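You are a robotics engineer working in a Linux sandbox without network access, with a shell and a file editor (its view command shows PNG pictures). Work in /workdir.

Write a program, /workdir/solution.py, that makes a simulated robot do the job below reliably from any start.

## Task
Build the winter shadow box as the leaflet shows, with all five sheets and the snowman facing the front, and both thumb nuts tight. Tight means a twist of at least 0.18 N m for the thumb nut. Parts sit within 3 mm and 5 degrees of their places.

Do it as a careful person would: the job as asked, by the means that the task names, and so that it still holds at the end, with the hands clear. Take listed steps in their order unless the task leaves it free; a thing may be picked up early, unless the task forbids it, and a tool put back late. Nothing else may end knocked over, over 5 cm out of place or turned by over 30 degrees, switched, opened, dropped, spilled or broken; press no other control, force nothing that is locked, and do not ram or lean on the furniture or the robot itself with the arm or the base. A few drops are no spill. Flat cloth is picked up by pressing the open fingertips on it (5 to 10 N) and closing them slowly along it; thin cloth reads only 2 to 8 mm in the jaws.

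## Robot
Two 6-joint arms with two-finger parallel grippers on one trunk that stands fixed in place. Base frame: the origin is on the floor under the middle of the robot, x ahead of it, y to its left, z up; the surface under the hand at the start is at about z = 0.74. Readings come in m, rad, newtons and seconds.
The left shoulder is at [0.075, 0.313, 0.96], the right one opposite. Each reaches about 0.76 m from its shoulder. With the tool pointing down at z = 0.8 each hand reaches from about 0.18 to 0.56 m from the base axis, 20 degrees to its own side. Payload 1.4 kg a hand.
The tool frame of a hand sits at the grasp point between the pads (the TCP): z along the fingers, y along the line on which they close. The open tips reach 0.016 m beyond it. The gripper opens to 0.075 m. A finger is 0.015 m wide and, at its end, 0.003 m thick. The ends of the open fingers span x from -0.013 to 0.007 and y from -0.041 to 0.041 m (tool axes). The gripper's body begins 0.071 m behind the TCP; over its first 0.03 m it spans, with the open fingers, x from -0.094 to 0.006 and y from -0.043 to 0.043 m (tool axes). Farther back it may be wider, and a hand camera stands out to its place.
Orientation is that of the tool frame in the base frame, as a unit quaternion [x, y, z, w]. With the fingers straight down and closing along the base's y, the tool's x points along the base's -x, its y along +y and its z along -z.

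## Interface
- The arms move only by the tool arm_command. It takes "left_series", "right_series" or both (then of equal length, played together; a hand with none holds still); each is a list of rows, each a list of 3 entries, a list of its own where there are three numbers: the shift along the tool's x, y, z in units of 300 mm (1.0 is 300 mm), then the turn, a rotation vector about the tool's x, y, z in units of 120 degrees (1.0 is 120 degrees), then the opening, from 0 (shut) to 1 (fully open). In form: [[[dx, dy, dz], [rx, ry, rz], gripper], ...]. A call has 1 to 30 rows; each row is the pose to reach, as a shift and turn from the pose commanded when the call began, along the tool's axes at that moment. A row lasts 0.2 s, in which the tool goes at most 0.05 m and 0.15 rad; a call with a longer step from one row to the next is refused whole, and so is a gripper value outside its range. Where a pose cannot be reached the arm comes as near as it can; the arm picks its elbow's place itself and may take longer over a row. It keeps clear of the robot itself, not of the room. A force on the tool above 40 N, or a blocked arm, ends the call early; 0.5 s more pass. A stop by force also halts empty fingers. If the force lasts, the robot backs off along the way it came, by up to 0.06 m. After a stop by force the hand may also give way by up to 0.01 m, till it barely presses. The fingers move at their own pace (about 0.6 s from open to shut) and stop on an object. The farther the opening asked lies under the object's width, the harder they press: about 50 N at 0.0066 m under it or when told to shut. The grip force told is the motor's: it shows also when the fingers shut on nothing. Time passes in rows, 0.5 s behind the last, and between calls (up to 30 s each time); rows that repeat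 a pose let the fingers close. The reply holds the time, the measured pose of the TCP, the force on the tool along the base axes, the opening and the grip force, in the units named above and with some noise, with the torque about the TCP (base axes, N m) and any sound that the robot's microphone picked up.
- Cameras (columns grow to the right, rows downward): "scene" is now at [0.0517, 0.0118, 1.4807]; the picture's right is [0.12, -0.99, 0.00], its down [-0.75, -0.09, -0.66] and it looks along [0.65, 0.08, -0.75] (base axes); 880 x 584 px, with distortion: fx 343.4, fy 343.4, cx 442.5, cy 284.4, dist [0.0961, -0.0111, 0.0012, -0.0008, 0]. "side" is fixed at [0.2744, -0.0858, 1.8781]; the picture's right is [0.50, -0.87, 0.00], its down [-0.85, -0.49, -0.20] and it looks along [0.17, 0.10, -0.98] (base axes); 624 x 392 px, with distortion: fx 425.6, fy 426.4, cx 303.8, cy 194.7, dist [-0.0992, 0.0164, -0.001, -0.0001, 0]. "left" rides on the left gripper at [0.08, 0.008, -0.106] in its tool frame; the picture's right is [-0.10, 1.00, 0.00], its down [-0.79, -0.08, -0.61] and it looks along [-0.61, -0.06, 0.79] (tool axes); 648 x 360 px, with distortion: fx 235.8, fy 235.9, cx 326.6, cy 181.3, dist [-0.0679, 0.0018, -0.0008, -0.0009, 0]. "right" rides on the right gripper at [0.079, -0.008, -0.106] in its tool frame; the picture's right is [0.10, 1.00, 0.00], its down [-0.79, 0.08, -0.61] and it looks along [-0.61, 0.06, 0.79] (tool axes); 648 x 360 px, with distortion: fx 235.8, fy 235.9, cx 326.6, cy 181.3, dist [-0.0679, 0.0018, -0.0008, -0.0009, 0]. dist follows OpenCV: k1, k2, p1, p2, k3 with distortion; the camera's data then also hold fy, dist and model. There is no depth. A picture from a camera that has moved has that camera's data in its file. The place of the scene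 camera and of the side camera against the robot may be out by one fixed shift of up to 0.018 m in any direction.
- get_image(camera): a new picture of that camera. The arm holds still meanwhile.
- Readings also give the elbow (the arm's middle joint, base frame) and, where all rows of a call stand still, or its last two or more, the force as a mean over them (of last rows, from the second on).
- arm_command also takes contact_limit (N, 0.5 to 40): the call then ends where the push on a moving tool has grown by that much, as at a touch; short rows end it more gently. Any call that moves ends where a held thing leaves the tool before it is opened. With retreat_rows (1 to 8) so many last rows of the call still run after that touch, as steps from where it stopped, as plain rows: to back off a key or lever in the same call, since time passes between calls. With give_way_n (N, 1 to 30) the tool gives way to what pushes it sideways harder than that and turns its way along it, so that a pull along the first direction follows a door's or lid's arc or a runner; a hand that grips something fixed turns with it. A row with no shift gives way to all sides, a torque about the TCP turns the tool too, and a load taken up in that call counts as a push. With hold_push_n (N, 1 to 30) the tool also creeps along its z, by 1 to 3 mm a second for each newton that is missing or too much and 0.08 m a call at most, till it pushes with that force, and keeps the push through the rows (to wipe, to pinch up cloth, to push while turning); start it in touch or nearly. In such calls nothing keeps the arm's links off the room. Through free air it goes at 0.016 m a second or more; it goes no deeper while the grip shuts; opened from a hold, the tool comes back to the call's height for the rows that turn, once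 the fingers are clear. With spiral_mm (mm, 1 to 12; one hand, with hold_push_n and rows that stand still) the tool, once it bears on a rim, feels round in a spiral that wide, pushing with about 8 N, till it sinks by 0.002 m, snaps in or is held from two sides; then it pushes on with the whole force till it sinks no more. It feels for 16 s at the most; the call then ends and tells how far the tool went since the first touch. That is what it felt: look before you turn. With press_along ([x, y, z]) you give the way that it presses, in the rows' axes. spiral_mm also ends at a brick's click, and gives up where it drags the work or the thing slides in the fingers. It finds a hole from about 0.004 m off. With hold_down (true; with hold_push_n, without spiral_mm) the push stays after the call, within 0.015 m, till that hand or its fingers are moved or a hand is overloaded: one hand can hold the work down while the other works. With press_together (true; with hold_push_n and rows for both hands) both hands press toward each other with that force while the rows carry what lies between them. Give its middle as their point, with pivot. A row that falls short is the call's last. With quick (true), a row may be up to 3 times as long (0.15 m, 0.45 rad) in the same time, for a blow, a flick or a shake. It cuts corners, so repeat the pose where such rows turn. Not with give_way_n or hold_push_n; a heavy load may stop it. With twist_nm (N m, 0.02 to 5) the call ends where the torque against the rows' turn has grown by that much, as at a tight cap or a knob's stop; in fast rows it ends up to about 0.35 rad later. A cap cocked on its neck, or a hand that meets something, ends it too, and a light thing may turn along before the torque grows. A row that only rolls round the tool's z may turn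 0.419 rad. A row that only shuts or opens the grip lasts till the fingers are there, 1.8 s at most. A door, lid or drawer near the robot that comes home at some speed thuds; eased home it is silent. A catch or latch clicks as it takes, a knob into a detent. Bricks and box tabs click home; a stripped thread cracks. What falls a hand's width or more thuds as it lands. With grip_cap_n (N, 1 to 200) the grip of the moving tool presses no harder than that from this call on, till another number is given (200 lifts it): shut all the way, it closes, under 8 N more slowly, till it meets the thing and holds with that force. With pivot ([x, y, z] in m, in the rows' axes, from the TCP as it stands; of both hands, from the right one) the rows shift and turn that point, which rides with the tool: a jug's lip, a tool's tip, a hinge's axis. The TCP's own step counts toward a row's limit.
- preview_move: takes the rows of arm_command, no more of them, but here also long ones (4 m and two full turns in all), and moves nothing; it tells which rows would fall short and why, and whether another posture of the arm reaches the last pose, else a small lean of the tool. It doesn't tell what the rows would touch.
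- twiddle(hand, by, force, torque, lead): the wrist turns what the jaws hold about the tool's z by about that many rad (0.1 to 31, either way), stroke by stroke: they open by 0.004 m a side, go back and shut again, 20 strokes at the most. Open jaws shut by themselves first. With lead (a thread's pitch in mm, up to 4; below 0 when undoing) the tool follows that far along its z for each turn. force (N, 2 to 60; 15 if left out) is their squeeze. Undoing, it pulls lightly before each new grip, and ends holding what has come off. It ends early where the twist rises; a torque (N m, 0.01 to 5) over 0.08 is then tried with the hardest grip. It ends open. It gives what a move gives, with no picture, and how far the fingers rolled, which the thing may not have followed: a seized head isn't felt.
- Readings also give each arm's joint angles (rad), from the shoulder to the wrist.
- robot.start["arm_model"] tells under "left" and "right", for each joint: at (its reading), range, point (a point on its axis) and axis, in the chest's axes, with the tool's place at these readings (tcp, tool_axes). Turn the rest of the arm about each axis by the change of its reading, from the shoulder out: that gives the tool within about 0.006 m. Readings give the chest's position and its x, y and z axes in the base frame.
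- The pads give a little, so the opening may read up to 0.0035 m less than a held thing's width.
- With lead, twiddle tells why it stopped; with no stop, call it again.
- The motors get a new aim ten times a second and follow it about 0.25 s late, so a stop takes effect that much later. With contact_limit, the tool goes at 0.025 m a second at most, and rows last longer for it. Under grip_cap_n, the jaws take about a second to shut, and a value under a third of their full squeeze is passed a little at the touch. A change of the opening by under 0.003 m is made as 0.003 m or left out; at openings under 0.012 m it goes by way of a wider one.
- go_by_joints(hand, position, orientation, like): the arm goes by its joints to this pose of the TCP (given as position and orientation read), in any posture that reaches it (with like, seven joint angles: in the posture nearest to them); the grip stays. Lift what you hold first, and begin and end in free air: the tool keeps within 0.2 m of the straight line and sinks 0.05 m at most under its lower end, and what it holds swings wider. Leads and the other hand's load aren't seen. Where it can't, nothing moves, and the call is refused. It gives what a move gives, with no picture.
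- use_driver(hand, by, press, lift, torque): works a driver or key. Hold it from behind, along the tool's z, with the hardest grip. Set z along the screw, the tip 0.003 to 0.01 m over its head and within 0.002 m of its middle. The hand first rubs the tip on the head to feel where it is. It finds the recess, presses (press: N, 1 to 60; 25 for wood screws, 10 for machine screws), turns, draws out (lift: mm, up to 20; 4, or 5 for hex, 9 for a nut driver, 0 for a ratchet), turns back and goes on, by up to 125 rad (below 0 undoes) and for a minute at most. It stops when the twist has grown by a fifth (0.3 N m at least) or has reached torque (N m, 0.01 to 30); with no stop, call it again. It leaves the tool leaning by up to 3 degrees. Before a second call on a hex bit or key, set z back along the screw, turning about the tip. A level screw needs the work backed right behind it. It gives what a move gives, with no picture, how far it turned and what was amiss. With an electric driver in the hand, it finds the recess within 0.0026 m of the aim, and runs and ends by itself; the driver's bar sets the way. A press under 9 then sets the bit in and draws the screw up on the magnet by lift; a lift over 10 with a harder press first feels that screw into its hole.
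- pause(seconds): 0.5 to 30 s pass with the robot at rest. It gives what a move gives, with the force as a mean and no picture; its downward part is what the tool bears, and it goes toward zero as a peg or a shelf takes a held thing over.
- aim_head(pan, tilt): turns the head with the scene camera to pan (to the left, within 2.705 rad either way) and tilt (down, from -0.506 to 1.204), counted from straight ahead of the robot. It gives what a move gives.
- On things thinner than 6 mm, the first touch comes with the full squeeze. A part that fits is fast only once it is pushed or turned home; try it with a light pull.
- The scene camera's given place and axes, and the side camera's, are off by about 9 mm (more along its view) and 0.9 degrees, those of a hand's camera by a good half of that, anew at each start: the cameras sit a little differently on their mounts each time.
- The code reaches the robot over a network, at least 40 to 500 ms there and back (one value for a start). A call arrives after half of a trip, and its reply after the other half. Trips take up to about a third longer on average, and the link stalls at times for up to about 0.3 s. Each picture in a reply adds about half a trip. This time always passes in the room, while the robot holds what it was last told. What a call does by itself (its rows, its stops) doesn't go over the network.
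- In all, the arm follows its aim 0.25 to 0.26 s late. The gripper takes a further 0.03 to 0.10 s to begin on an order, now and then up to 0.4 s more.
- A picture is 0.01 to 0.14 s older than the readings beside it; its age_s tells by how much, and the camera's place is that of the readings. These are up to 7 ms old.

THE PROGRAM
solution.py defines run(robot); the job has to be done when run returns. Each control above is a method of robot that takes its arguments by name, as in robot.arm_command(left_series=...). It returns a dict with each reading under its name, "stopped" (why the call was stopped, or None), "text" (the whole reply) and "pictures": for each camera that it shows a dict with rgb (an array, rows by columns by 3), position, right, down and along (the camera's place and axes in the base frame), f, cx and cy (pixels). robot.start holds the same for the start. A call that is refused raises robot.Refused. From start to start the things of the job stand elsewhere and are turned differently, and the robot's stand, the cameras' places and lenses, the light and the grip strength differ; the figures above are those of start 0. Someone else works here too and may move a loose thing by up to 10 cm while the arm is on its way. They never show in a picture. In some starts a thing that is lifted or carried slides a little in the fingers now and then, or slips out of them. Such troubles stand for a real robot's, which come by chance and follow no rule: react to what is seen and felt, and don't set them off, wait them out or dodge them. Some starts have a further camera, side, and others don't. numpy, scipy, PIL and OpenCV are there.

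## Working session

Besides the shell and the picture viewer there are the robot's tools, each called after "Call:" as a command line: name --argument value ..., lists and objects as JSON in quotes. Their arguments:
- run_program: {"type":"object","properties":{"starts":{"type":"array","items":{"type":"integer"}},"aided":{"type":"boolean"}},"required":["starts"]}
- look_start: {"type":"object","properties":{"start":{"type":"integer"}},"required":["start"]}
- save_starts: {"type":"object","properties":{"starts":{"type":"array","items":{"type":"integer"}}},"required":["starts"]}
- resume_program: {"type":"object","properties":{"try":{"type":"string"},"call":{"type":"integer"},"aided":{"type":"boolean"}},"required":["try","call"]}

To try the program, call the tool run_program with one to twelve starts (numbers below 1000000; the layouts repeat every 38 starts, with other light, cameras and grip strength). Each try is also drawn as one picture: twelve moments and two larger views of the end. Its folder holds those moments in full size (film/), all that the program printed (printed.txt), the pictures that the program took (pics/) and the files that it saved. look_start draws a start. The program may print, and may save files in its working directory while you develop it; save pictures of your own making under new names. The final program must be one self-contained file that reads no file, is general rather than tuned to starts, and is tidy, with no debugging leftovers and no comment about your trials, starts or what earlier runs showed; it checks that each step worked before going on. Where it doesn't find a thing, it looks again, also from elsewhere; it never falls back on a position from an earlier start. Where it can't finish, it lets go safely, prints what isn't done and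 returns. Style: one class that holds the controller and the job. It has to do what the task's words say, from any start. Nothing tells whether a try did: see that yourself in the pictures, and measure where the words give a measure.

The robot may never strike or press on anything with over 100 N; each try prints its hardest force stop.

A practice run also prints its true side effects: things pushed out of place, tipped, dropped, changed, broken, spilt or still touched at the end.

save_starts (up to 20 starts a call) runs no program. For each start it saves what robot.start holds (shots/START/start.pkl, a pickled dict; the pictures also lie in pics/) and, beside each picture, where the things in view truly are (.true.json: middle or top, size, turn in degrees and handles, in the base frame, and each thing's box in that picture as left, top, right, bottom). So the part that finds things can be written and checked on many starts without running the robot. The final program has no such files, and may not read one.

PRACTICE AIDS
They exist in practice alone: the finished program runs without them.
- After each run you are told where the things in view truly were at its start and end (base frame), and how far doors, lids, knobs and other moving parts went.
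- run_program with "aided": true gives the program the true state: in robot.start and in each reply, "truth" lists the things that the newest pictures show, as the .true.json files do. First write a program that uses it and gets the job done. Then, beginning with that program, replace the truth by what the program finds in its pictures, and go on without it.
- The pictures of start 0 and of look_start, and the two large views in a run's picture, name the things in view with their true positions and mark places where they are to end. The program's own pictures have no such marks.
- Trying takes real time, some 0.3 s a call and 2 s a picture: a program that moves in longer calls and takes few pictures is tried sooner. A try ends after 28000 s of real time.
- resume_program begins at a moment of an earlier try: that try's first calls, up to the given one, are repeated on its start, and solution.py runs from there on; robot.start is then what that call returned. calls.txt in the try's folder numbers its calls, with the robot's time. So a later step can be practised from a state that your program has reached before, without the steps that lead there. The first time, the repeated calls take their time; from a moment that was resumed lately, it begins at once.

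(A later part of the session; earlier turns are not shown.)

```bash
cd /workdir && wc -l src/* && cat src/h_plan.py src/i_handle.py
```

```text
   246 src/a_head.py
   275 src/b_model.py
   180 src/c_vision.py
   111 src/d_colour.py
   254 src/e_control.py
    73 src/f_look.py
   362 src/g_find.py
   151 src/h_plan.py
   313 src/i_handle.py
   419 src/j_job.py
     4 src/z_run.py
  2388 total

    # ------------------------------------------------------------ planning

    def where(self, name):
        thing = self.things[name]
        return (self.box if thing.hand is None else self.tool(thing.hand)) @ thing.pose

    def put(self, name, T, hand=None):
        """Notes where a thing is: against the box, or against the hand that holds it."""
        self.things[name] = SimpleNamespace(pose=inv(self.box if hand is None else self.tool(hand)) @ T, hand=hand)

    def held(self, hand):
        return next((name for name, thing in self.things.items() if thing.hand == hand), None)

    def solids(self, *skipped, fixed=(*FRAME_SOLIDS, *BOARD_SOLIDS)):
        """The box, the board and all known things."""
        solids = moved_solids(self.box, fixed)
        for name in self.things.keys() - set(skipped):
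            solids += moved_solids(self.where(name), PARTS[name].solids)
        return solids

    def obstacles(self, *skipped):
        """The solids, the studs and rings, the table, the robot's chest, and the zone in which the leaflet stands."""
        fittings = [solid((x - r, y - r, 0), (x + r, y + r, top), self.box, 1) for places, r, top in
                    ((STUDS, 0.003, STUD_TOP), (RINGS.values(), 0.016, RING_TOP)) for x, y in places]
        return self.solids(*skipped) + fittings + BODY + [
            solid((-1, -1, 0), (2, 1, self.table), scale=1),
            solid((min(self.back, 1), -1, 0), (2, 1, self.table + 0.3), scale=1)]

    def surroundings(self, hand):
        """All that a hand must keep clear of, with the other arm as it stands."""
        other = OTHER[hand]
        joints = skeleton(other, self.joints(other))[1]
        arm = [solid((-45,) * 3, (45,) * 3, pose(p)) for p in np.linspace(joints[2], joints[3], 4)]
        return self.obstacles(self.held(hand)) + arm + [solid((-100, -50, -220), (110, 50, 20), self.tool(other))]

    def clearance(self, hand, q, opening, solids, load=None):
        """The gap that the arm leaves at true joint angles q; load holds points that ride with the tool."""
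        T, joints, _ = skeleton(hand, q)
        points, room = hand_points(hand, round(opening / MM))
        if load is not None:
            points, room = np.vstack([points, load]), np.r_[room, np.zeros(len(load))]
        links = np.vstack([np.linspace(joints[2], joints[3], 5), joints[4]])
        points, room = apply(self.mount(hand), np.vstack([apply(T, points), links])), np.r_[room, [0.045] * 6]
        solids = near(points[:-3] if joints[3, 2] > 0.95 else points, solids, 0.03)
        return min(0.03, distance(points, room, solids)) if solids else 0.03

    def load(self, hand):
        name = self.held(hand)
        return name and solid_points(moved_solids(self.things[name].pose, PARTS[name].solids))

    def room_at(self, hand, poses, opening, solids):
        """The least of the clearances at some tool poses; far below zero if one is out of reach."""
        if min(self.reserve(hand, T) for T in poses) < 0:
            return -1.0
        return min(self.clearance(hand, self.solve(hand, T), opening, solids) for T in poses)

    def within_reach(self, hand, T):
        """T, with the fingers leaning ahead as far as the wrist needs to get there."""
        pinch = apply(T, PINCH)
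        across = unit(np.cross(pinch - SHOULDER * [1, SIDE[hand], 1], [0, 0, 1]))
        poses = [pose(pinch, rotv(lean * DEG * across) @ T[:3, :3]) @ pose(-PINCH) for lean in range(0, 26, 2)]
        return next((T for T in poses if self.reserve(hand, T) > 0.03), poses[-1])

    def leg(self, hand, a, b, straight, shares):
        """Joint angles at some shares of the way from a to b, going by the joints or on a straight line."""
        if not straight:
            return [a + (b - a) * share for share in shares]
        A, B = forward(hand, a), forward(hand, b)
        shift, spin = B[:3, 3] - A[:3, 3], logm(A[:3, :3].T @ B[:3, :3])
        return [inverse(hand, pose(A[:3, 3] + share * shift, A[:3, :3] @ rotv(share * spin))) for share in shares]

    def route(self, hand, goal, margin):
        """The legs of a way to a tool pose that keeps a margin wherever its ends allow it."""
        solids, load, opening = self.surroundings(hand), self.load(hand), self.opening(hand)
        first, last = self.joints(hand), self.solve(hand, goal)
        ends = [(q, self.clearance(hand, q, opening, solids, load)) for q in (first, last)]

        def free(a, b, straight=False):
            for q in self.leg(hand, a, b, straight, np.linspace(0, 1, 2 + int(length(a, b) / 0.012))):
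                needed = min(gap - 0.002 + (0.0 if straight else 0.15 * length(q, end)) for end, gap in ends)
                if self.clearance(hand, q, opening, solids, load) < min(margin, needed):
                    return False
            return True

        def exits(q):
            T = self.tool(hand, q)
            poses = [shifted(T, dz=up) @ pose((0, 0, -back)) for up, back in
                     ((0.04, 0), (0, 0.05), (0.04, 0.04), (0.08, 0), (0.06, 0.1), (0.14, 0), (0.13, 0.08))]
            ways = [self.solve(hand, T) for T in poses if self.reserve(hand, T) > 0]
            return [q] + [way for way in ways if free(q, way, True)]

        if free(first, last):
            return [(first, last, False)]
        outs, ins = exits(first), exits(last)
        for a, b in sorted(itertools.product(outs, ins), key=lambda pair: length(first, *pair, last)):
            if free(a, b):
                return [(first, a, True), (a, b, False), (b, last, True)]
        vias = [(first + last) / 2 + self.random.normal([0, -0.35, -0.1, 0, 0, 0], 0.3) for _ in range(40)]
        for via in sorted(vias, key=lambda via: length(first, via, last)) + [self.solve(hand, self.home(hand))]:
            if slack(via) > 0.1 and self.clearance(hand, via, opening, solids, load) > margin:
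                a, b = (next((q for q in side[::-1][:4] if free(q, via)), None) for side in (outs, ins))
                if a is not None and b is not None:
                    return [(first, a, True), (a, via, False), (via, b, False), (b, last, True)]
        return None

    def travel(self, hand, goal):
        """Moves a hand through free air to a pose."""
        for _ in range(3):
            legs = self.route(hand, goal, 0.018) or self.route(hand, goal, 0.007)
            if not legs:
                break
            pace, path = 0.03 if self.held(hand) else 0.05, [legs[0][0]]
            for a, b, straight in (leg for leg in legs if length(*leg[:2]) > 0):
                count = 2 + int(max(length(a, b) * (1.6 if straight else 1.0), np.abs(b - a).max() / 2) / pace)
                path += self.leg(hand, a, b, straight, eased(count))
            if self.drive({hand: path[1:] + path[-1:]}):
                return
            aside = self.solve(hand, shifted(self.tool(hand), 0.01, 0.02 * SIDE[hand], 0.02))
            if self.clearance(hand, aside, self.opening(hand), self.surroundings(hand), self.load(hand)) > 0.007:
                self.drive({hand: [aside] * 2})
        raise Blocked(f"the {hand} hand finds no free way to {goal[:3, 3].round(3)}")

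    def home(self, hand):
        return pose((0.24, 0.42 * SIDE[hand], self.table + 0.27), aim(0.4 * SIDE[hand]))

    def park(self, hand):
        if np.linalg.norm(self.tool(hand)[:3, 3] - self.home(hand)[:3, 3]) > 0.03:
            self.travel(hand, self.home(hand))

    def viewpoint(self, hand, point, yaw, elevation, reach, below=12 * DEG):
        """A tool pose from which the camera sees a point from that direction, below the middle of its picture."""
        R = aim(yaw, 90 * DEG - elevation - 37.7 * DEG + below)
        sight = rz(yaw) @ [math.cos(elevation), 0, -math.sin(elevation)]
        return pose(point - reach * sight - R @ self.eye(hand)[:3, 3], R)

    def look_at(self, hand, point, yaw=0.0, elevation=55 * DEG, reach=0.19, skipped=()):
        """Brings a hand's camera as near to the wished viewpoint as is free, and looks through the open fingers."""
        solids, screens = self.surroundings(hand), self.solids(*skipped)
        choices = itertools.product(np.arange(-6, 7) * 20 * DEG, np.array([0, -12, 12, -24, 24]) * DEG,
                                    (0, 0.04, 0.09, 0.15))
        for turn, rise, back in sorted(choices, key=lambda c: abs(c[0]) + 1.5 * abs(c[1]) + 6 * c[2]):
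            T = self.viewpoint(hand, point, yaw + turn, elevation + rise, reach + back)
            if self.room_at(hand, [T], JAW, solids) > 0.02:
                sight = np.linspace(point, (T @ self.eye(hand))[:3, 3], 30)[2:]
                if distance(sight, 0.0, screens) > 0.004:
                    self.travel(hand, T)
                    if self.arms[hand].jaw < JAW:
                        self.grip(hand, JAW)
                    return self.snap(hand)
        raise Blocked(f"the {hand} hand cannot look at {point.round(3)}")

    # ------------------------------------------------------------ picking and placing

    def grasps(self, name, at):
        """Ways to grip a thing that is at a given pose: a cost, the tool's pose, and the width between the pads.

        A way costs the more, the more it is like one that has been tried on the thing before.
        """
        part, circle_yaws, along, up = PARTS[name], np.arange(-12, 12) * 15 * DEG, 0.0, 0.0
        if part.sheet:
            ways = [(heading(at) + s * 90 * DEG, part.width, 0.0) for s in (1, -1)]
            pitches, along = {25: 0.0, 35: 0.1, 15: 0.2, 45: 0.5}, 0.01
        elif part is ROOF:
            ways = [(heading(at) + k * 90 * DEG, 18 * MM if k % 2 else 34.4 * MM, 0.3 * (k % 2)) for k in range(4)]
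            pitches = {15: 0.0, 25: 0.05, 0: 0.1, 35: 0.3}
        elif part is NUT:
            ways = [(yaw, part.width, 0.0) for yaw in circle_yaws]
            pitches = {0: 0.0, 15: 0.1, 28: 0.2, -15: 0.3, -28: 0.3, 40: 0.5, 47: 1.2}
        elif lies(at):
            ways = [(heading(at, 2) + (turn + skew) * DEG, part.width + abs(skew) * 0.3 * MM, abs(skew) / 10)
                    for turn in (0, 180) for skew in (0, -20, 20)]
            pitches, up = dict.fromkeys((44, 39, 24, 12, 0, -15, -30), 0.0), 0.0015
        else:
            ways = [(yaw, part.width, 1.0 if part is SNOWMAN and abs(math.sin(yaw - heading(at))) > 0.85 else 0.0)
                    for yaw in circle_yaws]
            pitches = {25: 0.0, 35: 0.05, 12: 0.05, 45: 0.3, 0: 0.2}
        waist = apply(at, (0, along, part.waist)) + [0, 0, up]
        grasps = [(cost + extra, pose(waist + [0, 0, 0.003 * (part is NUT and pitch != 0)], aim(yaw, pitch * DEG))
                   @ pose(-PINCH), width) for yaw, width, cost in ways for pitch, extra in pitches.items()]
        tried = [T for other, T in self.tried if other == name and np.linalg.norm(T[:3, 3] - waist) < 0.03]
        return [(cost + sum(max(0.0, 0.6 - np.linalg.norm(logm(T[:3, :3].T @ old[:3, :3]))) for old in tried), T, width)
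                for cost, T, width in grasps]

    @staticmethod
    def backed(T, gap):
        """The tool pose drawn back from T, both upward and along the fingers."""
        return pose(gap * unit(np.array([0, 0, 1.0]) - T[:3, 2])) @ T

    def rate(self, hand, poses, width, solids):
        """The cost of using a hand at these poses with a thing between its pads, and the opening to use there."""
        reserve = min(self.reserve(hand, T) for T in poses)
        for gap in (0.018, 0.011) if reserve > 0 else ():
            room = self.room_at(hand, poses, width + gap, solids)
            if room > 0.0015:
                q = self.solve(hand, poses[0])
                stretch = max(0.0, 0.9 - q[2]) + 0.1 * abs(q[5]) + 0.3 * max(0.0, abs(q[4] - math.pi / 2) - 0.7)
                cramp = 3 * max(0.0, 0.15 - reserve) + 100 * max(0.0, 0.006 - room) + 30 * (0.018 - gap)
                return stretch + cramp, width + gap
        return math.inf, None

    def plan(self, name, at, goals, rise=0.03, first_fit=False):
        """The cheapest way to carry a thing from a pose to one of some goals with one grip.

        A goal is a cost, a pose, and whether the thing may be turned about the upright there.
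        """
        best, part = SimpleNamespace(cost=math.inf), PARTS[name]
        obstacles = self.obstacles(name)
        for (cost, T, width), hand in itertools.product(sorted(self.grasps(name, at), key=lambda g: g[0]), SIDE):
            if cost >= best.cost or self.reserve(hand, T) < 0:
                continue
            pick_cost, opening = None, None
            for goal_cost, goal, end in sorted(self.endings(hand, part, inv(at) @ T, goals), key=lambda e: e[0])[:12]:
                if pick_cost is None:
                    poses = [T, self.backed(T, 0.025), self.backed(T, 0.05), shifted(T, dz=0.03)]
                    pick_cost, opening = self.rate(hand, poses, width, obstacles)
                if cost + pick_cost + goal_cost >= best.cost:
                    break
                end_cost, release = self.rate(hand, [end, self.backed(end, 0.04), shifted(end, dz=rise)],
                                              width - 0.004, obstacles)
                if cost + pick_cost + goal_cost + end_cost < best.cost:
                    best = SimpleNamespace(
                        cost=cost + pick_cost + goal_cost + end_cost, hand=hand, grasp=inv(at) @ T, width=width,
                        opening=opening, goal=inv(self.box) @ goal, release=release, rise=rise, final=False)
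                    if first_fit:
                        return best
        return best if best.cost < math.inf else None

    def endings(self, hand, part, grasp, goals):
        """The poses of thing and tool, within a hand's reach, in which a grasp can end at the goals."""
        for cost, goal, any_turn in goals:
            R = goal[:3, :3] @ grasp[:3, :3]
            if abs(R[2, 1]) > 0.12:
                continue
            pitch = math.atan2(-R[2, 0], -R[2, 2])
            lean = 0.0 if lies(goal) else max(0.0, -38 * DEG - pitch)
            least, most = (-5, 30) if part is NUT and goal[2, 3] > self.table + WALL_TOP else (-62, 50)
            if not least * DEG < pitch < most * DEG:
                continue
            stance = pose((0, 0, 12.6 * MM * math.sin(lean)), rotv(-lean * R[:, 1]) @ goal[:3, :3])
            for turn in np.arange(18) * 20 * DEG if any_turn else (0.0,):
                T = pose(goal[:3, 3], rz(turn)) @ stance
                if self.reserve(hand, T @ grasp) > 0:
                    askew = abs(wrap(heading(T) - math.pi)) if part is SNOWMAN and self.face_known else 0.0
                    yield cost + 3 * lean + 0.1 * abs(self.solve(hand, T @ grasp)[5]) + 0.5 * askew, T, T @ grasp

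    def take(self, name, plan):
        """Grips a thing as planned, looking at it on the way, and lifts it."""
        hand, part = plan.hand, PARTS[name]
        self.park(OTHER[hand])
        self.grip(hand, plan.opening)
        expected = self.where(name)
        self.tried.append((name, expected @ plan.grasp))
        self.travel(hand, self.backed(expected @ plan.grasp, 0.05))
        for gap in (0.022, 0.0):
            view = self.snap(hand)
            if not self.refit(name, view):
                raise Moved(name)
            change = untwist(inv(expected) @ self.where(name))
            if np.linalg.norm(change[:3]) > 0.009 or np.linalg.norm(change[3:]) > 0.2:
                self.tried.pop()
                raise Moved()
            goal = self.level(self.where(name) @ plan.grasp, expected @ plan.grasp)
            miss = self.approach(hand, self.backed(goal, gap), 0.0023 + gap / 4)
        print("DBG at grasp", untwist(inv(goal) @ self.tool(hand))*1000)
        width = self.grip(hand, 0.0, 50) if miss < 0.0045 else 0.0
        print("DBG gripped", width, untwist(inv(goal) @ self.tool(hand))*1000)
        if not plan.width - 0.0037 < width < plan.width + 0.003 and not (name in FIGURES and 0.02 < width < 0.033):
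            self.grip(hand, plan.opening)
            self.straight(hand, self.backed(goal, 0.05))
            raise Moved(name)
        grip = inv(self.tool(hand)) @ self.where(name)
        waist = apply(grip, (0, 0, part.waist))
        if part.sheet:
            square = rotv(np.cross(grip[:3, 0], [0, np.sign(grip[1, 0]), 0]))
            grip = pose(waist, square) @ pose(-waist) @ grip
        grip[1, 3] -= waist[1]
        plan.origin, self.arms[hand].plan = self.things[name].pose, plan
        self.put(name, self.tool(hand) @ grip, hand)
        if not part.own:
            self.refit_held(name, self.snap(hand), resting=True)
        self.straight(hand, shifted(self.tool(hand), dz=0.03), 0.006)

    def approach(self, hand, goal, tolerance):
        """Moves the fingers forward to a pose, coming again while they end beside it. Tells how far off they end."""
        aimed = goal
        for k in range(4):
            if k:
                self.straight(hand, self.backed(aimed, 0.02), 0.008)
            self.straight(hand, aimed, 0.006)
            miss = apply(goal, PINCH) - apply(self.tool(hand), PINCH)
            print("DBG approach", miss*1000)
            if np.linalg.norm(miss * [1, 1, 0.6]) < tolerance:
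                break
            aimed = pose(0.4 * miss.clip(-0.005, 0.005)) @ aimed
        return np.linalg.norm(miss)

    @staticmethod
    def level(T, planned):
        """T with the planned tilt: turned from the plan about the upright alone."""
        turn = heading(T, 1) - heading(planned, 1)
        return pose(apply(T, PINCH), rz(turn) @ planned[:3, :3]) @ pose(-PINCH)

    def fetch(self, name, make_plan):
        """Takes a thing in hand by a plan that is made anew whenever the thing turns out to be elsewhere."""
        for _ in range(6):
            plan = make_plan()
            if plan is None:
                raise Trouble(f"no hand can carry the {name} from where it is")
            print("DBG plan", name, round(plan.cost,2), plan.hand, round(plan.opening,3), plan.goal[:3,3]*1000, dbg_angles(self.where(name) @ plan.grasp), dbg_angles(plan.goal @ plan.grasp))
            try:
                self.take(name, plan)
                return plan
            except Moved as moved:
                if moved.args:
                    self.find(name)
                if moved.args and name not in SLOTS:
                    self.examine(name)
        raise Trouble(f"the {name} cannot be gripped")

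    def tool_over(self, name, plan, height):
        """The tool pose that holds a thing at some height over its goal."""
        part, grip, goal = PARTS[name], self.things[name].pose, self.box @ plan.goal
        if not part.own and not (name == "snowman" and plan.final):
            goal = closest_twin(part, goal, goal @ plan.grasp @ grip)
        return shifted(goal, dz=height) @ inv(grip)

    def hover(self, name, plan, height, exact=True):
        """Carries a held thing to a small height over its goal, and looks how it sits in the hand."""
        hand = plan.hand
        self.travel(hand, self.tool_over(name, plan, plan.rise))
        view = self.look_from_hand(hand)
        from_head = [self.overview()] if name in SLOTS else []
        self.refit_held(name, view, *(other for other in from_head if other.anchored))
        self.straight(hand, self.tool_over(name, plan, height), 0.005)
        if exact:
            self.settle(hand, self.tool_over(name, plan, height), self.things[name].pose[:3, 3])
        print("DBG hover", untwist(inv(self.box @ plan.goal) @ self.where(name))*1000)

    def lower(self, name, plan, height, force, step=0.004):
        """Lowers a held thing to some height over its goal. Tells how far above that it has stopped."""
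        self.straight(plan.hand, self.tool_over(name, plan, height), step, force=[0, 0, -force])
        print("DBG lowered", untwist(inv(self.box @ plan.goal) @ self.where(name))*1000)
        return self.height(name, plan) - height

    def height(self, name, plan):
        return self.where(name)[2, 3] - (self.box @ plan.goal)[2, 3]

    def rest_and_measure(self, name, plan, spots):
        """Rests a held thing on the freest of some spots, where a picture shows exactly how it sits in the hand."""
        hand, obstacles = plan.hand, self.obstacles(name)
        rests = [SimpleNamespace(**{**vars(plan), "goal": spot}) for spot in spots]
        rest = max(rests, key=lambda rest: self.room_at(
            hand, [self.tool_over(name, rest, height) for height in (0, plan.rise)], self.opening(hand), obstacles))
        self.hover(name, rest, 0.008, exact=False)
        self.lower(name, rest, -0.003, 1.0)
        view = self.look_from_hand(hand)
        level = rest.goal[2, 3]
        T = self.grounded(PARTS[name], view.error @ self.where(name), apply(view.error, view.pose[:3, 3]), [level])
        T[2, 3] = self.table + level
        self.put(name, inv(view.error) @ T, hand)
        self.refit_held(name, view, resting=True)
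        print("DBG rested", (view.error @ self.where(name))[2, 3] * 1000 - 871, (view.error @ self.where(name) - self.where(name))[:3, 3] * 1000)
        self.straight(hand, self.within_reach(hand, self.tool_over(name, rest, plan.rise)), 0.006)

    def look_from_hand(self, hand):
        """A view whose pose is reckoned from the joints; its error is the move to where the box shows it to be."""
        view = self.snap(hand)
        anchored, seen = self.sight_box(view), view.pose
        view.pose = self.tool(hand) @ self.eye(hand)
        view.error = seen @ inv(view.pose) if anchored else np.eye(4)
        return view

    def seen_at(self, name, plan, height):
        """Looks whether a held thing is down to some height over its goal and has not been tipped in the fingers."""
        view = self.look_from_hand(plan.hand)
        self.refit_held(name, view)
        T = inv(self.box @ pose(plan.goal[:3, 3])) @ view.error @ self.where(name)
        print("DBG seen height", T[:3, 3] * 1000, round(math.acos(min(1, T[2, 2])) / DEG))
        return T[2, 2] > math.cos(9 * DEG) and T[2, 3] < height

    def insert(self, name, plan, above, below, tolerance, looks_right=lambda: True):
        """Lowers a held thing between two heights over its seat, again and a little aside while it stops too high."""
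        goal, count = plan.goal, 20 if name in NUTS else 8
        for radius, angle in [(0, 0)] * 2 + [(0.9 * math.sqrt(k), 2.4 * k) for k in range(1, count)]:
            plan.goal = shifted(goal, radius * MM * math.cos(angle), radius * MM * math.sin(angle))
            self.hover(name, plan, above)
            if self.lower(name, plan, below, 2.5) < tolerance and looks_right():
                plan.goal = goal
                return
            lift = above - min(below, self.height(name, plan))
            self.straight(plan.hand, shifted(self.tool(plan.hand), dz=lift), 0.005)
        raise Trouble(f"the {name} does not go into its place")

    def let_go(self, hand, opening, back=0.045):
        name, here = self.held(hand), self.tool(hand)
        self.straight(hand, here)
        if name:
            self.put(name, self.where(name))
        self.grip(hand, opening)
        self.straight(hand, self.backed(here, back), 0.008)

    def free_spots(self, name):
        """Places on the board with room round them, each with a cost."""
        solids = self.solids(name, fixed=FRAME_SOLIDS[1:])
        places = [(x, y) for x in range(-96, 30, 15) for y in (131, *range(-340, -130, 15))] + [(-98, 0)]
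        spots = []
        for x, y in places:
            T = self.box @ pose((x * MM, y * MM, BOARD_TOP))
            gap = distance(apply(T, [(0, 0, 0.005), (0, 0, 0.02)]), 0.0, solids)
            if gap > 0.036 and (name in NUTS or y):
                spots.append((20 * max(0.0, 0.07 - gap) + np.linalg.norm(T[:2, 3] - self.where(name)[:2, 3]), T))
        spaced = []
        for cost, T in sorted(spots, key=lambda spot: spot[0]):
            if all(np.linalg.norm(T - other) > 0.03 for _, other in spaced):
                spaced.append((cost, T))
        return spaced

    def plan_aside(self, name, good=lambda T: True):
        """A plan that stands a thing on a free spot that is good; failing that, one that lays it down handier."""
        at, part, spots = self.where(name), PARTS[name], self.free_spots(name)
        plans = (self.plan(name, at, [(cost, T, True)]) for cost, T in spots if good(T))
        best = min(itertools.islice(filter(None, plans), 3), key=lambda plan: plan.cost, default=None)
        if best or not lies(at):
            return best
        for (_, spot), turn in itertools.product(spots, (150, 180, 120, 210, 240)):
            R = rz(turn * DEG - heading(at, 2)) @ at[:3, :3]
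            T = pose(spot[:3, 3] + np.r_[-R[:2, 2] * part.height / 2, part.lying[1]], R)
            if distance(solid_points(moved_solids(T, part.solids)), 0.0, self.solids(name, fixed=FRAME_SOLIDS)) > 0.015:
                plan = self.plan(name, at, [(0.0, T, False)])
                if plan and self.plan(name, T, [(0.0, spot, True)], first_fit=True):
                    return plan
        return None

    def set_aside(self, name, plan):
        """Puts a held thing down at its plan's goal, and looks how it has come to rest."""
        self.hover(name, plan, 0.008, exact=False)
        self.lower(name, plan, 0.0, 1.0)
        self.let_go(plan.hand, plan.release)
        if not lies(plan.goal):
            self.put(name, self.box @ pose((*plan.goal[:2, 3], BOARD_TOP), rz(heading(plan.goal))))
        self.examine(name)

    def bring(self, name, seats, rise):
        """Takes a thing in a grip that serves for one of its seats, first putting it aside as often as that needs.

        The seats are poses against the box.
        """
        def to_seat(at, first_fit=False):
            goals = [(0.0, self.box @ seat, name != "snowman" and not PARTS[name].own) for seat in seats]
            return self.plan(name, at, goals, rise=rise, first_fit=first_fit)

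        def make_plan():
            plan = None if lies(self.where(name)) else to_seat(self.where(name))
            if plan:
                plan.final = True
            return plan or self.plan_aside(name, lambda T: to_seat(T @ pose(R=rz(math.pi)), True))

        for _ in range(5):
            plan = self.fetch(name, make_plan)
            if plan.final:
                return plan
            self.set_aside(name, plan)
        raise Trouble(f"the {name} cannot be brought into a grip that serves")
```

```bash
cd /workdir && cat src/j_job.py src/z_run.py
```

```text
    # ------------------------------------------------------------ the job

    def prepare(self):
        """Finds the box and all parts, and calibrates both arms against the box."""
        for hand in SIDE:
            self.park(hand)
        for pan in (0.0, -0.3, 0.3):
            self.note(self.robot.aim_head(pan=pan, tilt=1.0))
            view = self.snap("scene")
            if self.find_box(view) and self.sight_box(view) and self.find_sheets(view):
                break
        else:
            raise Trouble("the box and its sheets are nowhere to be seen")
        self.back = self.box[0, 3] + BOARD_HIGH[0]
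        for name in ("roof", *FIGURES, *NUTS):
            self.find_in(view, name)
        for hand, s in SIDE.items():
            self.grip(hand, JAW)
            calibrated = self.calibrate_eye(hand)
            seen = 0
            for yaw, elevation, reach in ((20, 50, 0.33), (60, 60, 0.3), (-10, 35, 0.3), (35, 70, 0.28), (80, 45, 0.3),
                                          (70, 30, 0.46), (10, 55, 0.27), (45, 40, 0.27)):
                view = self.look_at(hand, apply(self.box, (-0.01, 0, 0.05)), -s * yaw * DEG, elevation * DEG, reach)
                seen += self.sight_box(view, search=True)
                calibrated = calibrated or self.calibrate_eye(hand)
                if seen == 6:
                    break
            if seen < 3 or not calibrated:
                raise Trouble(f"the {hand} hand's camera cannot be calibrated")
            self.park(hand)
        self.back = self.box[0, 3] + BOARD_HIGH[0] + 0.01
        self.home_of_box = self.box
        self.lost = [name for name in PARTS if name not in self.things]
        return True

    def move_both(self, goals, force=None):
        """Moves both hands at once, in straight lines and about as far each; force holds what each is to exert."""
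        count = max(len(between(self.tool(hand), goals[hand], 0.008, 0.04)) for hand in SIDE)
        shares = np.arange(1, count + 2).clip(max=count) / count
        paths = {hand: self.leg(hand, self.joints(hand), self.solve(hand, goals[hand]), True, shares) for hand in SIDE}
        return self.drive(paths, force and {hand: [force[hand]] * len(shares) for hand in SIDE})

    def haul(self, starts, ways, press):
        """Slides the board with both hands, which go level ways from their starts, pressing down a little.

        The aims keep one step ahead of the slower hand, and each hand's force grows as long as it lags.
        """
        step, share = 0.012 / max(map(np.linalg.norm, ways.values())), 0.0
        force = {hand: 3.5 * unit(way) - [0, 0, press] for hand, way in ways.items()}
        for _ in range(int(2 / step) + 16):
            made = {hand: apply(self.tool(hand), PINCH) - apply(starts[hand], PINCH) for hand in SIDE}
            least = min(made[hand] @ way / (way @ way) for hand, way in ways.items())
            if least > 1 - 0.6 * step:
                break
            print("DBG haul", _, round(least, 2), [((share * ways[h] - made[h])*1000).round(1).tolist() for h in SIDE], [f.round(1).tolist() for f in force.values()]) if _ % 2 == 0 else 0
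            for hand, way in ways.items():
                force[hand] = np.clip(force[hand] + (share * way - made[hand]) * [80, 60, 0], -14, 14)
            shares = np.linspace(share, np.clip(least + 1.3 * step, share, min(1.0, share + step)), 3)[1:]
            paths = {hand: [self.solve(hand, pose(s * ways[hand]) @ starts[hand]) for s in shares] for hand in SIDE}
            if not self.drive(paths, {hand: [force[hand]] * 2 for hand in SIDE}):
                break
            share = shares[-1]
        self.move_both({hand: self.tool(hand) for hand in SIDE}, {hand: [0, 0.7 * s, 0] for hand, s in SIDE.items()})

    def find_board_again(self, expected):
        """After the board has been slid to about a known pose, lifts the hands away and has them look where it is."""
        self.state[48:] = *expected[:2, 3], heading(expected)
        self.loosen_box(0.005, 0.02)
        for hand in SIDE:
            self.straight(hand, self.within_reach(hand, shifted(self.tool(hand), dz=0.09)))
            self.park(hand)
        for _ in range(2):
            seen = 0
            for hand, s in SIDE.items():
                for yaw in (20, 60):
                    view = self.look_at(hand, apply(self.box, (0, 0, 0.06)), -s * yaw * DEG, 60 * DEG, 0.27, PARTS)
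                    seen += self.sight_box(view, search=True)
                self.park(hand)
            if seen > 1:
                return
            self.find_box(self.snap("scene"))
        raise Trouble("the box is not found again")

    def draw_board_near(self):
        """Pulls the board, by the frame's walls, to where the hands reach all of the box from above."""
        shift = WORK_X - self.box[0, 3]
        for hand in SIDE:
            self.park(hand)
        for hand in SIDE:
            self.grip(hand, 0.046)
            self.travel(hand, self.off_wall(hand, self.wall_grips()[hand]))
            self.sight_box(self.snap(hand))
        self.move_both(self.wall_grips())
        held = [0.018 < self.grip(hand, 0.0, 40) < 0.026 for hand in SIDE]
        print("DBG walls", [(round(self.opening(h), 4), untwist(inv(self.wall_grips()[h]) @ self.tool(h)) * 1000) for h in SIDE])
        before = {hand: self.at_wall(hand, apply(self.tool(hand), PINCH)) for hand in SIDE}
        if all(held):
            self.haul(before, dict.fromkeys(SIDE, np.array([shift - 0.004, 0, 0])), 2.0)
        slid = np.mean([apply(self.tool(hand), PINCH) - apply(before[hand], PINCH) for hand in SIDE], 0)
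        for hand in SIDE:
            self.grip(hand, 0.05)
        self.move_both({hand: self.off_wall(hand, self.tool(hand)) for hand in SIDE})
        self.find_board_again(shifted(self.box, *slid[:2]))
        self.find("roof", *FIGURES, *NUTS)

    def at_wall(self, hand, point, lean=4 * DEG):
        """The tool pose that points along a wall, with the wrist leaning away from the other arm."""
        R = self.box[:3, :3] @ rx(-SIDE[hand] * 0.55 * lean) @ rz(-SIDE[hand] * lean) @ aim(0, 42 * DEG)
        return pose(point, R) @ pose(-PINCH)

    def off_wall(self, hand, T):
        """A tool pose just clear of a wall that is gripped at T."""
        return self.at_wall(hand, apply(T, PINCH) + [-0.035, 0.004 * SIDE[hand], 0.015], 9 * DEG)

    def wall_grips(self):
        return {hand: self.at_wall(hand, apply(self.box, (WALL_FRONT + 0.014, s * WALL_MIDDLE, 0.05)))
                for hand, s in SIDE.items()}

    def hinders_pull(self, name):
        """Whether a loose thing would be swept along, might topple off the board, or is in the hands' way."""
        T, part = self.where(name), PARTS[name]
        solids, x, y = moved_solids(T, part.solids), *apply(inv(self.box), T[:3, 3])[:2]
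        if lies(T) or x < BOARD_LOW[0] + 0.011 or y < BOARD_LOW[1] + 0.011:
            movers = moved_solids(self.box, BOARD_SOLIDS[:1]) + moved_solids(self.where("roof"), ROOF.solids)
            points = solid_points(solids)
            if any(distance(points + [way, 0, 0], 0.0, movers) < 0.015
                   for way in np.linspace(0, self.box[0, 3] - WORK_X, 12)):
                return True
        return any(self.clearance(hand, self.solve(hand, T), 0.05, solids) < 0.008
                   for hand, grip in self.wall_grips().items() for T in (grip, self.off_wall(hand, grip)))

    def bring_box_near(self):
        """Clears the board's way and pulls it near. Tells whether the box then stands where the work is done."""
        for _ in range(8):
            if self.box[0, 3] < WORK_X + 0.015:
                return True
            name = next((name for name in FIGURES + NUTS if self.hinders_pull(name)), None)
            if name:
                self.examine(name)
                self.set_aside(name, self.fetch(name, lambda: self.plan_aside(name)))
            else:
                self.mark("cleared")  # DBG
                self.draw_board_near()
        return False

    @staticmethod
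    def edge_pushes(box):
        """The tool poses in which the shut fingertips stand on the table and bear on the board's front edge."""
        return {hand: box @ pose((BOARD_LOW[0] - 0.003, s * 0.18, 0.001), ry(-5 * DEG) @ aim(-s * 90 * DEG))
                @ pose((0, 0, -0.016)) for hand, s in SIDE.items()}

    def push_board_back(self):
        """Pushes the board, by its front edge, to where it was found."""
        for _ in range(3):
            starts, goals = self.edge_pushes(shifted(self.box, dx=-0.008)), self.edge_pushes(self.home_of_box)
            ways = {hand: goals[hand][:3, 3] - starts[hand][:3, 3] for hand in SIDE}
            if max(way[0] for way in ways.values()) < 0.02:
                return
            for hand in SIDE:
                self.park(hand)
                self.grip(hand, 0.0, 20)
            for hand, T in starts.items():
                self.travel(hand, shifted(T, dx=-0.004, dz=0.03))
                self.straight(hand, T, 0.006, force=[0, 0, -1.0])
                print("DBG touch", (self.tool(hand) - T)[:3, 3]*1000)
                starts[hand] = shifted(T, dz=self.tool(hand)[2, 3] - T[2, 3] + 0.0025)
            self.haul(starts, ways, 0.3)
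            left, right = (apply(self.tool(hand), (0, 0, 0.016)) for hand in SIDE)
            edge = pose((*(left + right)[:2] / 2, self.table), rz(math.atan2(right[0] - left[0], left[1] - right[1])))
            self.move_both({hand: shifted(self.tool(hand), dx=-0.012, dz=0.012) for hand in SIDE})
            self.find_board_again(edge @ pose((0.003 - BOARD_LOW[0], 0, 0)))
            print("DBG pushed", untwist(inv(self.home_of_box) @ self.box)*1000)

    def sits(self, name):
        """Whether a part's noted pose is that of its seat."""
        T, seat = self.things[name].pose, SEATS[name][0]
        print("DBG sits", name, (T[:3, 3] - seat[:3, 3])*1000, self.dbg_error(name))
        return np.linalg.norm(T[:3, 3] - seat[:3, 3]) < 0.0045 and not lies(T)

    def figure_sits(self, name, tolerance=3 * DEG):
        """Whether a figure stands in its ring, the snowman facing the front; None if it cannot be made out."""
        verdict, turns = None, []
        for yaw in (0, 20, -20):
            view = self.close_view(name, yaw * DEG, 40 * DEG)
            if not self.refit(name, view):
                continue
            if self.sits(name) and name != "snowman":
                return True
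            if self.sits(name) and self.read_face(view, 45 * DEG):
                turns.append(wrap(heading(self.things[name].pose) - math.pi))
                if abs(np.mean(turns)) < tolerance:
                    return True
            verdict = False
        self.face_known = self.face_known and (name != "snowman" or bool(turns))
        return verdict

    def fit_figure(self, name):
        self.examine(name)
        if self.sits(name) and self.figure_sits(name):
            return True
        plan = self.bring(name, SEATS[name], 0.03)
        self.insert(name, plan, 0.011, 0.001, 0.003, lambda: self.seen_at(name, plan, 0.0023))
        self.lower(name, plan, 0.0, 2.0)
        self.let_go(plan.hand, plan.release)
        return self.figure_sits(name)

    def fit_sheet(self, name):
        if self.sits(name):
            return True
        plan = self.bring(name, SEATS[name], 0.118)
        self.straight(plan.hand, self.within_reach(plan.hand, shifted(self.tool(plan.hand), dz=0.1)))
        self.insert(name, plan, 0.107, 0.085, 0.002,
                    lambda: all(self.lower(name, plan, height, 3.0, 0.008) < 0.007 for height in (0.06, 0.03)))
        if all(self.lower(name, plan, 0.0, force, 0.008) > 0.004 for force in (3.0, 7.0, 12.0)):
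            raise Trouble(f"the {name} sheet sticks in its slot")
        self.let_go(plan.hand, 0.012)
        self.put(name, self.box @ SEATS[name][0])
        view = self.snap(plan.hand)
        self.sight_box(view)
        if not self.refit(name, view):
            self.find(name)
        if self.sits(name):
            self.put(name, self.box @ SEATS[name][0])
        return self.sits(name)

    def roof_sits(self):
        """Measures how the roof lies on the frame, which the sightings of the box rely on from then on."""
        self.roof_known = False
        self.roof_known = any(self.inspect("roof", yaw * DEG, 45 * DEG, 0.26) and self.sits("roof") for yaw in (0, 25))
        return self.roof_known

    def fit_roof(self, name):
        if self.sits(name) and self.roof_sits():
            return True
        plan = self.bring(name, SEATS[name], 0.04)
        self.insert(name, plan, 0.023, 0.008, 0.004)
        if all(self.lower(name, plan, 0.0, force) > 0.003 for force in (3.0, 7.0, 12.0)):
            raise Trouble("the roof sticks on the studs")
        self.let_go(plan.hand, plan.release)
        return self.roof_sits()

    def on_stud(self, name):
        return np.linalg.norm(self.things[name].pose[:3, 3] - SEATS[name][0][:3, 3]) < 0.011

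    def height_on_stud(self, name):
        """Looks from the side how far over the roof a nut sits on its stud; it is endless if the nut is not there."""
        for yaw in (None, 0.0):
            view, seat = self.close_view(name, yaw, 30 * DEG), self.box @ SEATS[name][0]
            fit = max((fit_pose([view], NUT.outline, shifted(seat, dz=up), [0.0007, 0.0007, 0.004, 0.02, 0.02, 1e-4],
                                self.solids(name), reaches=(5, 4, 3, 2, 2)) for up in (0, PERCH)),
                      key=lambda fit: fit.match)
            offset = fit.pose[:3, 3] - seat[:3, 3]
            print("DBG on stud", round(fit.match, 2), fit.count, offset*1000, self.dbg_error(name, fit.pose))
            if fit.match > 0.65 and np.linalg.norm(offset[:2]) < 0.004:
                return offset[2]
        return math.inf

    def fit_nut(self, name):
        """Sets a nut over its stud, where it sinks as far as the thread, and screws it down."""
        if not self.on_stud(name):
            self.examine(name)
        if not self.on_stud(name):
            plan = self.bring(name, SEATS[name], 0.028)
            inward = -np.sign(plan.goal[1, 3])
            self.rest_and_measure(name, plan, [shifted(plan.goal, x * MM, inward * y * MM)
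                                               for x, y in ((-18, 22), (18, 22), (0, 28), (-28, 4), (28, 4))])
            self.insert(name, plan, 0.0155, PERCH - 0.001, 0.0036, lambda: self.seen_at(name, plan, PERCH + 0.0023))
            self.let_go(plan.hand, plan.release)
        self.put(name, self.box @ shifted(SEATS[name][0], dz=PERCH))
        if self.height_on_stud(name) == math.inf:
            self.find(name)
            return False
        self.screw_down(name)
        self.roof_sits()
        return self.height_on_stud(name) < PERCH / 2

    def over_stud(self, stroke, height, yaw):
        """The tool pose that grips a nut which is at some height on its stud."""
        pinch = apply(self.box @ SEATS[stroke.name][0], (0, 0, height + 0.0105 + 0.007 * stroke.pitch))
        return pose(pinch, aim(yaw, stroke.pitch)) @ pose(-PINCH)

    def plan_stroke(self, name, hand, pitch):
        """The yaws from which and to which a hand, its fingers leaning by pitch, turns a nut clockwise in one go."""
        stroke = SimpleNamespace(name=name, hand=hand, pitch=pitch)
        reached = [min(self.reserve(hand, self.over_stud(stroke, height, yaw)) for height in (0, 0.008)) > 0.05
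                   for yaw in STROKE_YAWS]
        groups = itertools.groupby(zip(STROKE_YAWS, reached), lambda pair: pair[1])
        run = max(([yaw for yaw, _ in group] for good, group in groups if good), key=len, default=[0.0])
        spare = max(0.0, run[-1] - run[0] - 3.7) / 2
        stroke.start, stroke.end = run[-1] - spare, run[0] + spare
        stroke.merit = stroke.start - stroke.end - 5 * pitch + SIDE[hand] * (self.box @ SEATS[name][0])[1, 3]
        return stroke

    def roll(self, stroke, height, start, end, push=0.0, **options):
        """Turns a hand about a stud. Tells whether it came to the end."""
        yaws = np.linspace(start, end, 1 + math.ceil(abs(end - start) / 0.135))
        path = [self.solve(stroke.hand, self.over_stud(stroke, height, yaw)) for yaw in (*yaws[1:], end)]
        return self.drive({stroke.hand: path}, {stroke.hand: [np.array([0, 0, -push])] * len(path)}, **options)

    def yaw(self, stroke):
        """Where in its stroke the hand is now."""
        middle = (stroke.start + stroke.end) / 2
        return middle + wrap(heading(self.tool(stroke.hand), 1) - math.pi / 2 - middle)

    def screw_down(self, name):
        """Turns a nut down its thread, stroke by stroke, and tightens it."""
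        stroke = max((self.plan_stroke(name, hand, pitch * DEG) for hand in SIDE for pitch in (0, 5, 10, 15)),
                     key=lambda stroke: stroke.merit)
        hand, start, end, height = stroke.hand, stroke.start, stroke.end, PERCH
        print("DBG strokes", hand, round(start/DEG), round(end/DEG), round(stroke.pitch/DEG))
        if start - end < 0.6:
            raise Trouble(f"no hand can turn the {name}")
        self.park(OTHER[hand])
        self.grip(hand, 0.044)
        self.travel(hand, self.within_reach(hand, self.over_stud(stroke, height + 0.025, start)))
        self.sight_box(self.snap(hand))
        self.straight(hand, self.over_stud(stroke, height, start), 0.006)
        tight = False
        for _ in range(math.ceil(60 / (start - end))):
            if not 0.02 < self.grip(hand, 0.0) < 0.028:
                break
            free = self.roll(stroke, height, start, end, 1.5, twist_nm=0.25)
            print("DBG stroke", free, self.reading[hand + "_ft_torque"], self.reading[hand + "_ft_force"], round(self.opening(hand),4), untwist(inv(self.over_stud(stroke, height, end)) @ self.tool(hand))[:3]*1000)
            if not free or self.reading[hand + "_ft_torque"][2] > 0.2:
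                tight = self.tighten(stroke, height)
            yaw = self.yaw(stroke)
            height = max(0.0, height - THREAD_PITCH * (start - yaw) / (2 * math.pi))
            self.straight(hand, self.tool(hand))
            self.grip(hand, 0.04)
            if tight:
                break
            self.roll(stroke, height, yaw, start)
        self.grip(hand, 0.044)
        self.put(name, self.box @ shifted(SEATS[name][0], dz=0.0 if tight else PERCH))
        self.straight(hand, self.within_reach(hand, shifted(self.tool(hand), dz=0.03)), 0.006)
        if not tight:
            raise Trouble(f"the {name} does not come tight")

    def tighten(self, stroke, height):
        """Turns a gripped nut on in small steps, as far as the stroke's end. Tells whether it is tight.

        The torque that is read includes the wrist's friction; the pads slip at about 0.55 N m.
        """
        yaw, torques = self.yaw(stroke), [0.0]
        while len(torques) < 16 and yaw > stroke.end - 0.03 and min(torques[-2:]) < 0.4:
            yaw -= 3 * DEG
            self.roll(stroke, height, yaw + 3 * DEG, yaw, 1.5)
            torques.append(self.reading[stroke.hand + "_ft_torque"][2])
        print("DBG torques", torques)
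        return sorted(torques + [0.0])[-2] > (0.33 if len(torques) == 16 else 0.399)

    def insist(self, step, *arguments):
        """Repeats a step until it tells that it has worked, each time with empty hands and lost things found again."""
        for _ in range(6):
            try:
                self.empty_hands()
                self.find()
                if step(*arguments):
                    return
            except Trouble as trouble:
                print(f"Starting over: {trouble}")
                traceback.print_exc(file=__import__("sys").stdout)  # DBG
        self.lost = []
        raise Trouble(" ".join(["giving up the step:", *step.__name__.split("_"), *arguments]))

    def complete(self, name):
        self.insist(self.fit_figure if name in FIGURES else self.fit_sheet if name in SLOTS
                    else self.fit_nut if name in NUTS else self.fit_roof, name)
        self.done.append(name)

    def empty_hands(self):
        """Returns what the hands hold to where it was taken from, and opens fingers that are shut on anything else."""
        for hand, arm in self.arms.items():
            name, plan = self.held(hand), arm.plan
            if name:
                plan.goal, plan.rise, plan.final = plan.origin, 0.03, False
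                self.hover(name, plan, 0.018, exact=name in SLOTS)
                self.lower(name, plan, 0.0, 1.5)
                self.let_go(hand, plan.opening)
                self.lost.append(name)
            elif arm.jaw == 0:
                self.grip(hand, self.opening(hand) + 0.016)

    def attempt(self, step, *arguments):
        """Runs a step. Tells whether it came to its end, and says why if not."""
        try:
            step(*arguments)
            return True
        except Exception as trouble:
            print(f"{step.__name__.replace('_', ' ')} failed: {trouble}")
            traceback.print_exc(file=__import__("sys").stdout)  # DBG
            return False

    def build(self):
        self.insist(self.prepare)
        self.mark("prepared")  # DBG
        self.insist(self.bring_box_near)
        self.mark("pulled")  # DBG
        for name in SEATS:
            self.complete(name)
            self.mark(name)  # DBG

    def check_figures(self):
        for name in FIGURES:
            if name in self.done and self.figure_sits(name, 4.5 * DEG) is False:
                self.done.remove(name)
                self.complete(name)

    def work(self):
        self.attempt(self.build)
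        self.attempt(self.empty_hands)
        if self.home_of_box is not None:
            self.attempt(self.push_board_back)
            self.attempt(self.check_figures)
        for hand in SIDE:
            self.attempt(self.park, hand)
        missing = [name for name in SEATS if name not in self.done]
        print("Not done: " + ", ".join(missing) if missing else "The shadow box is built and both nuts are tight.")


def run(robot):
    ShadowBoxBuilder(robot).work()
```

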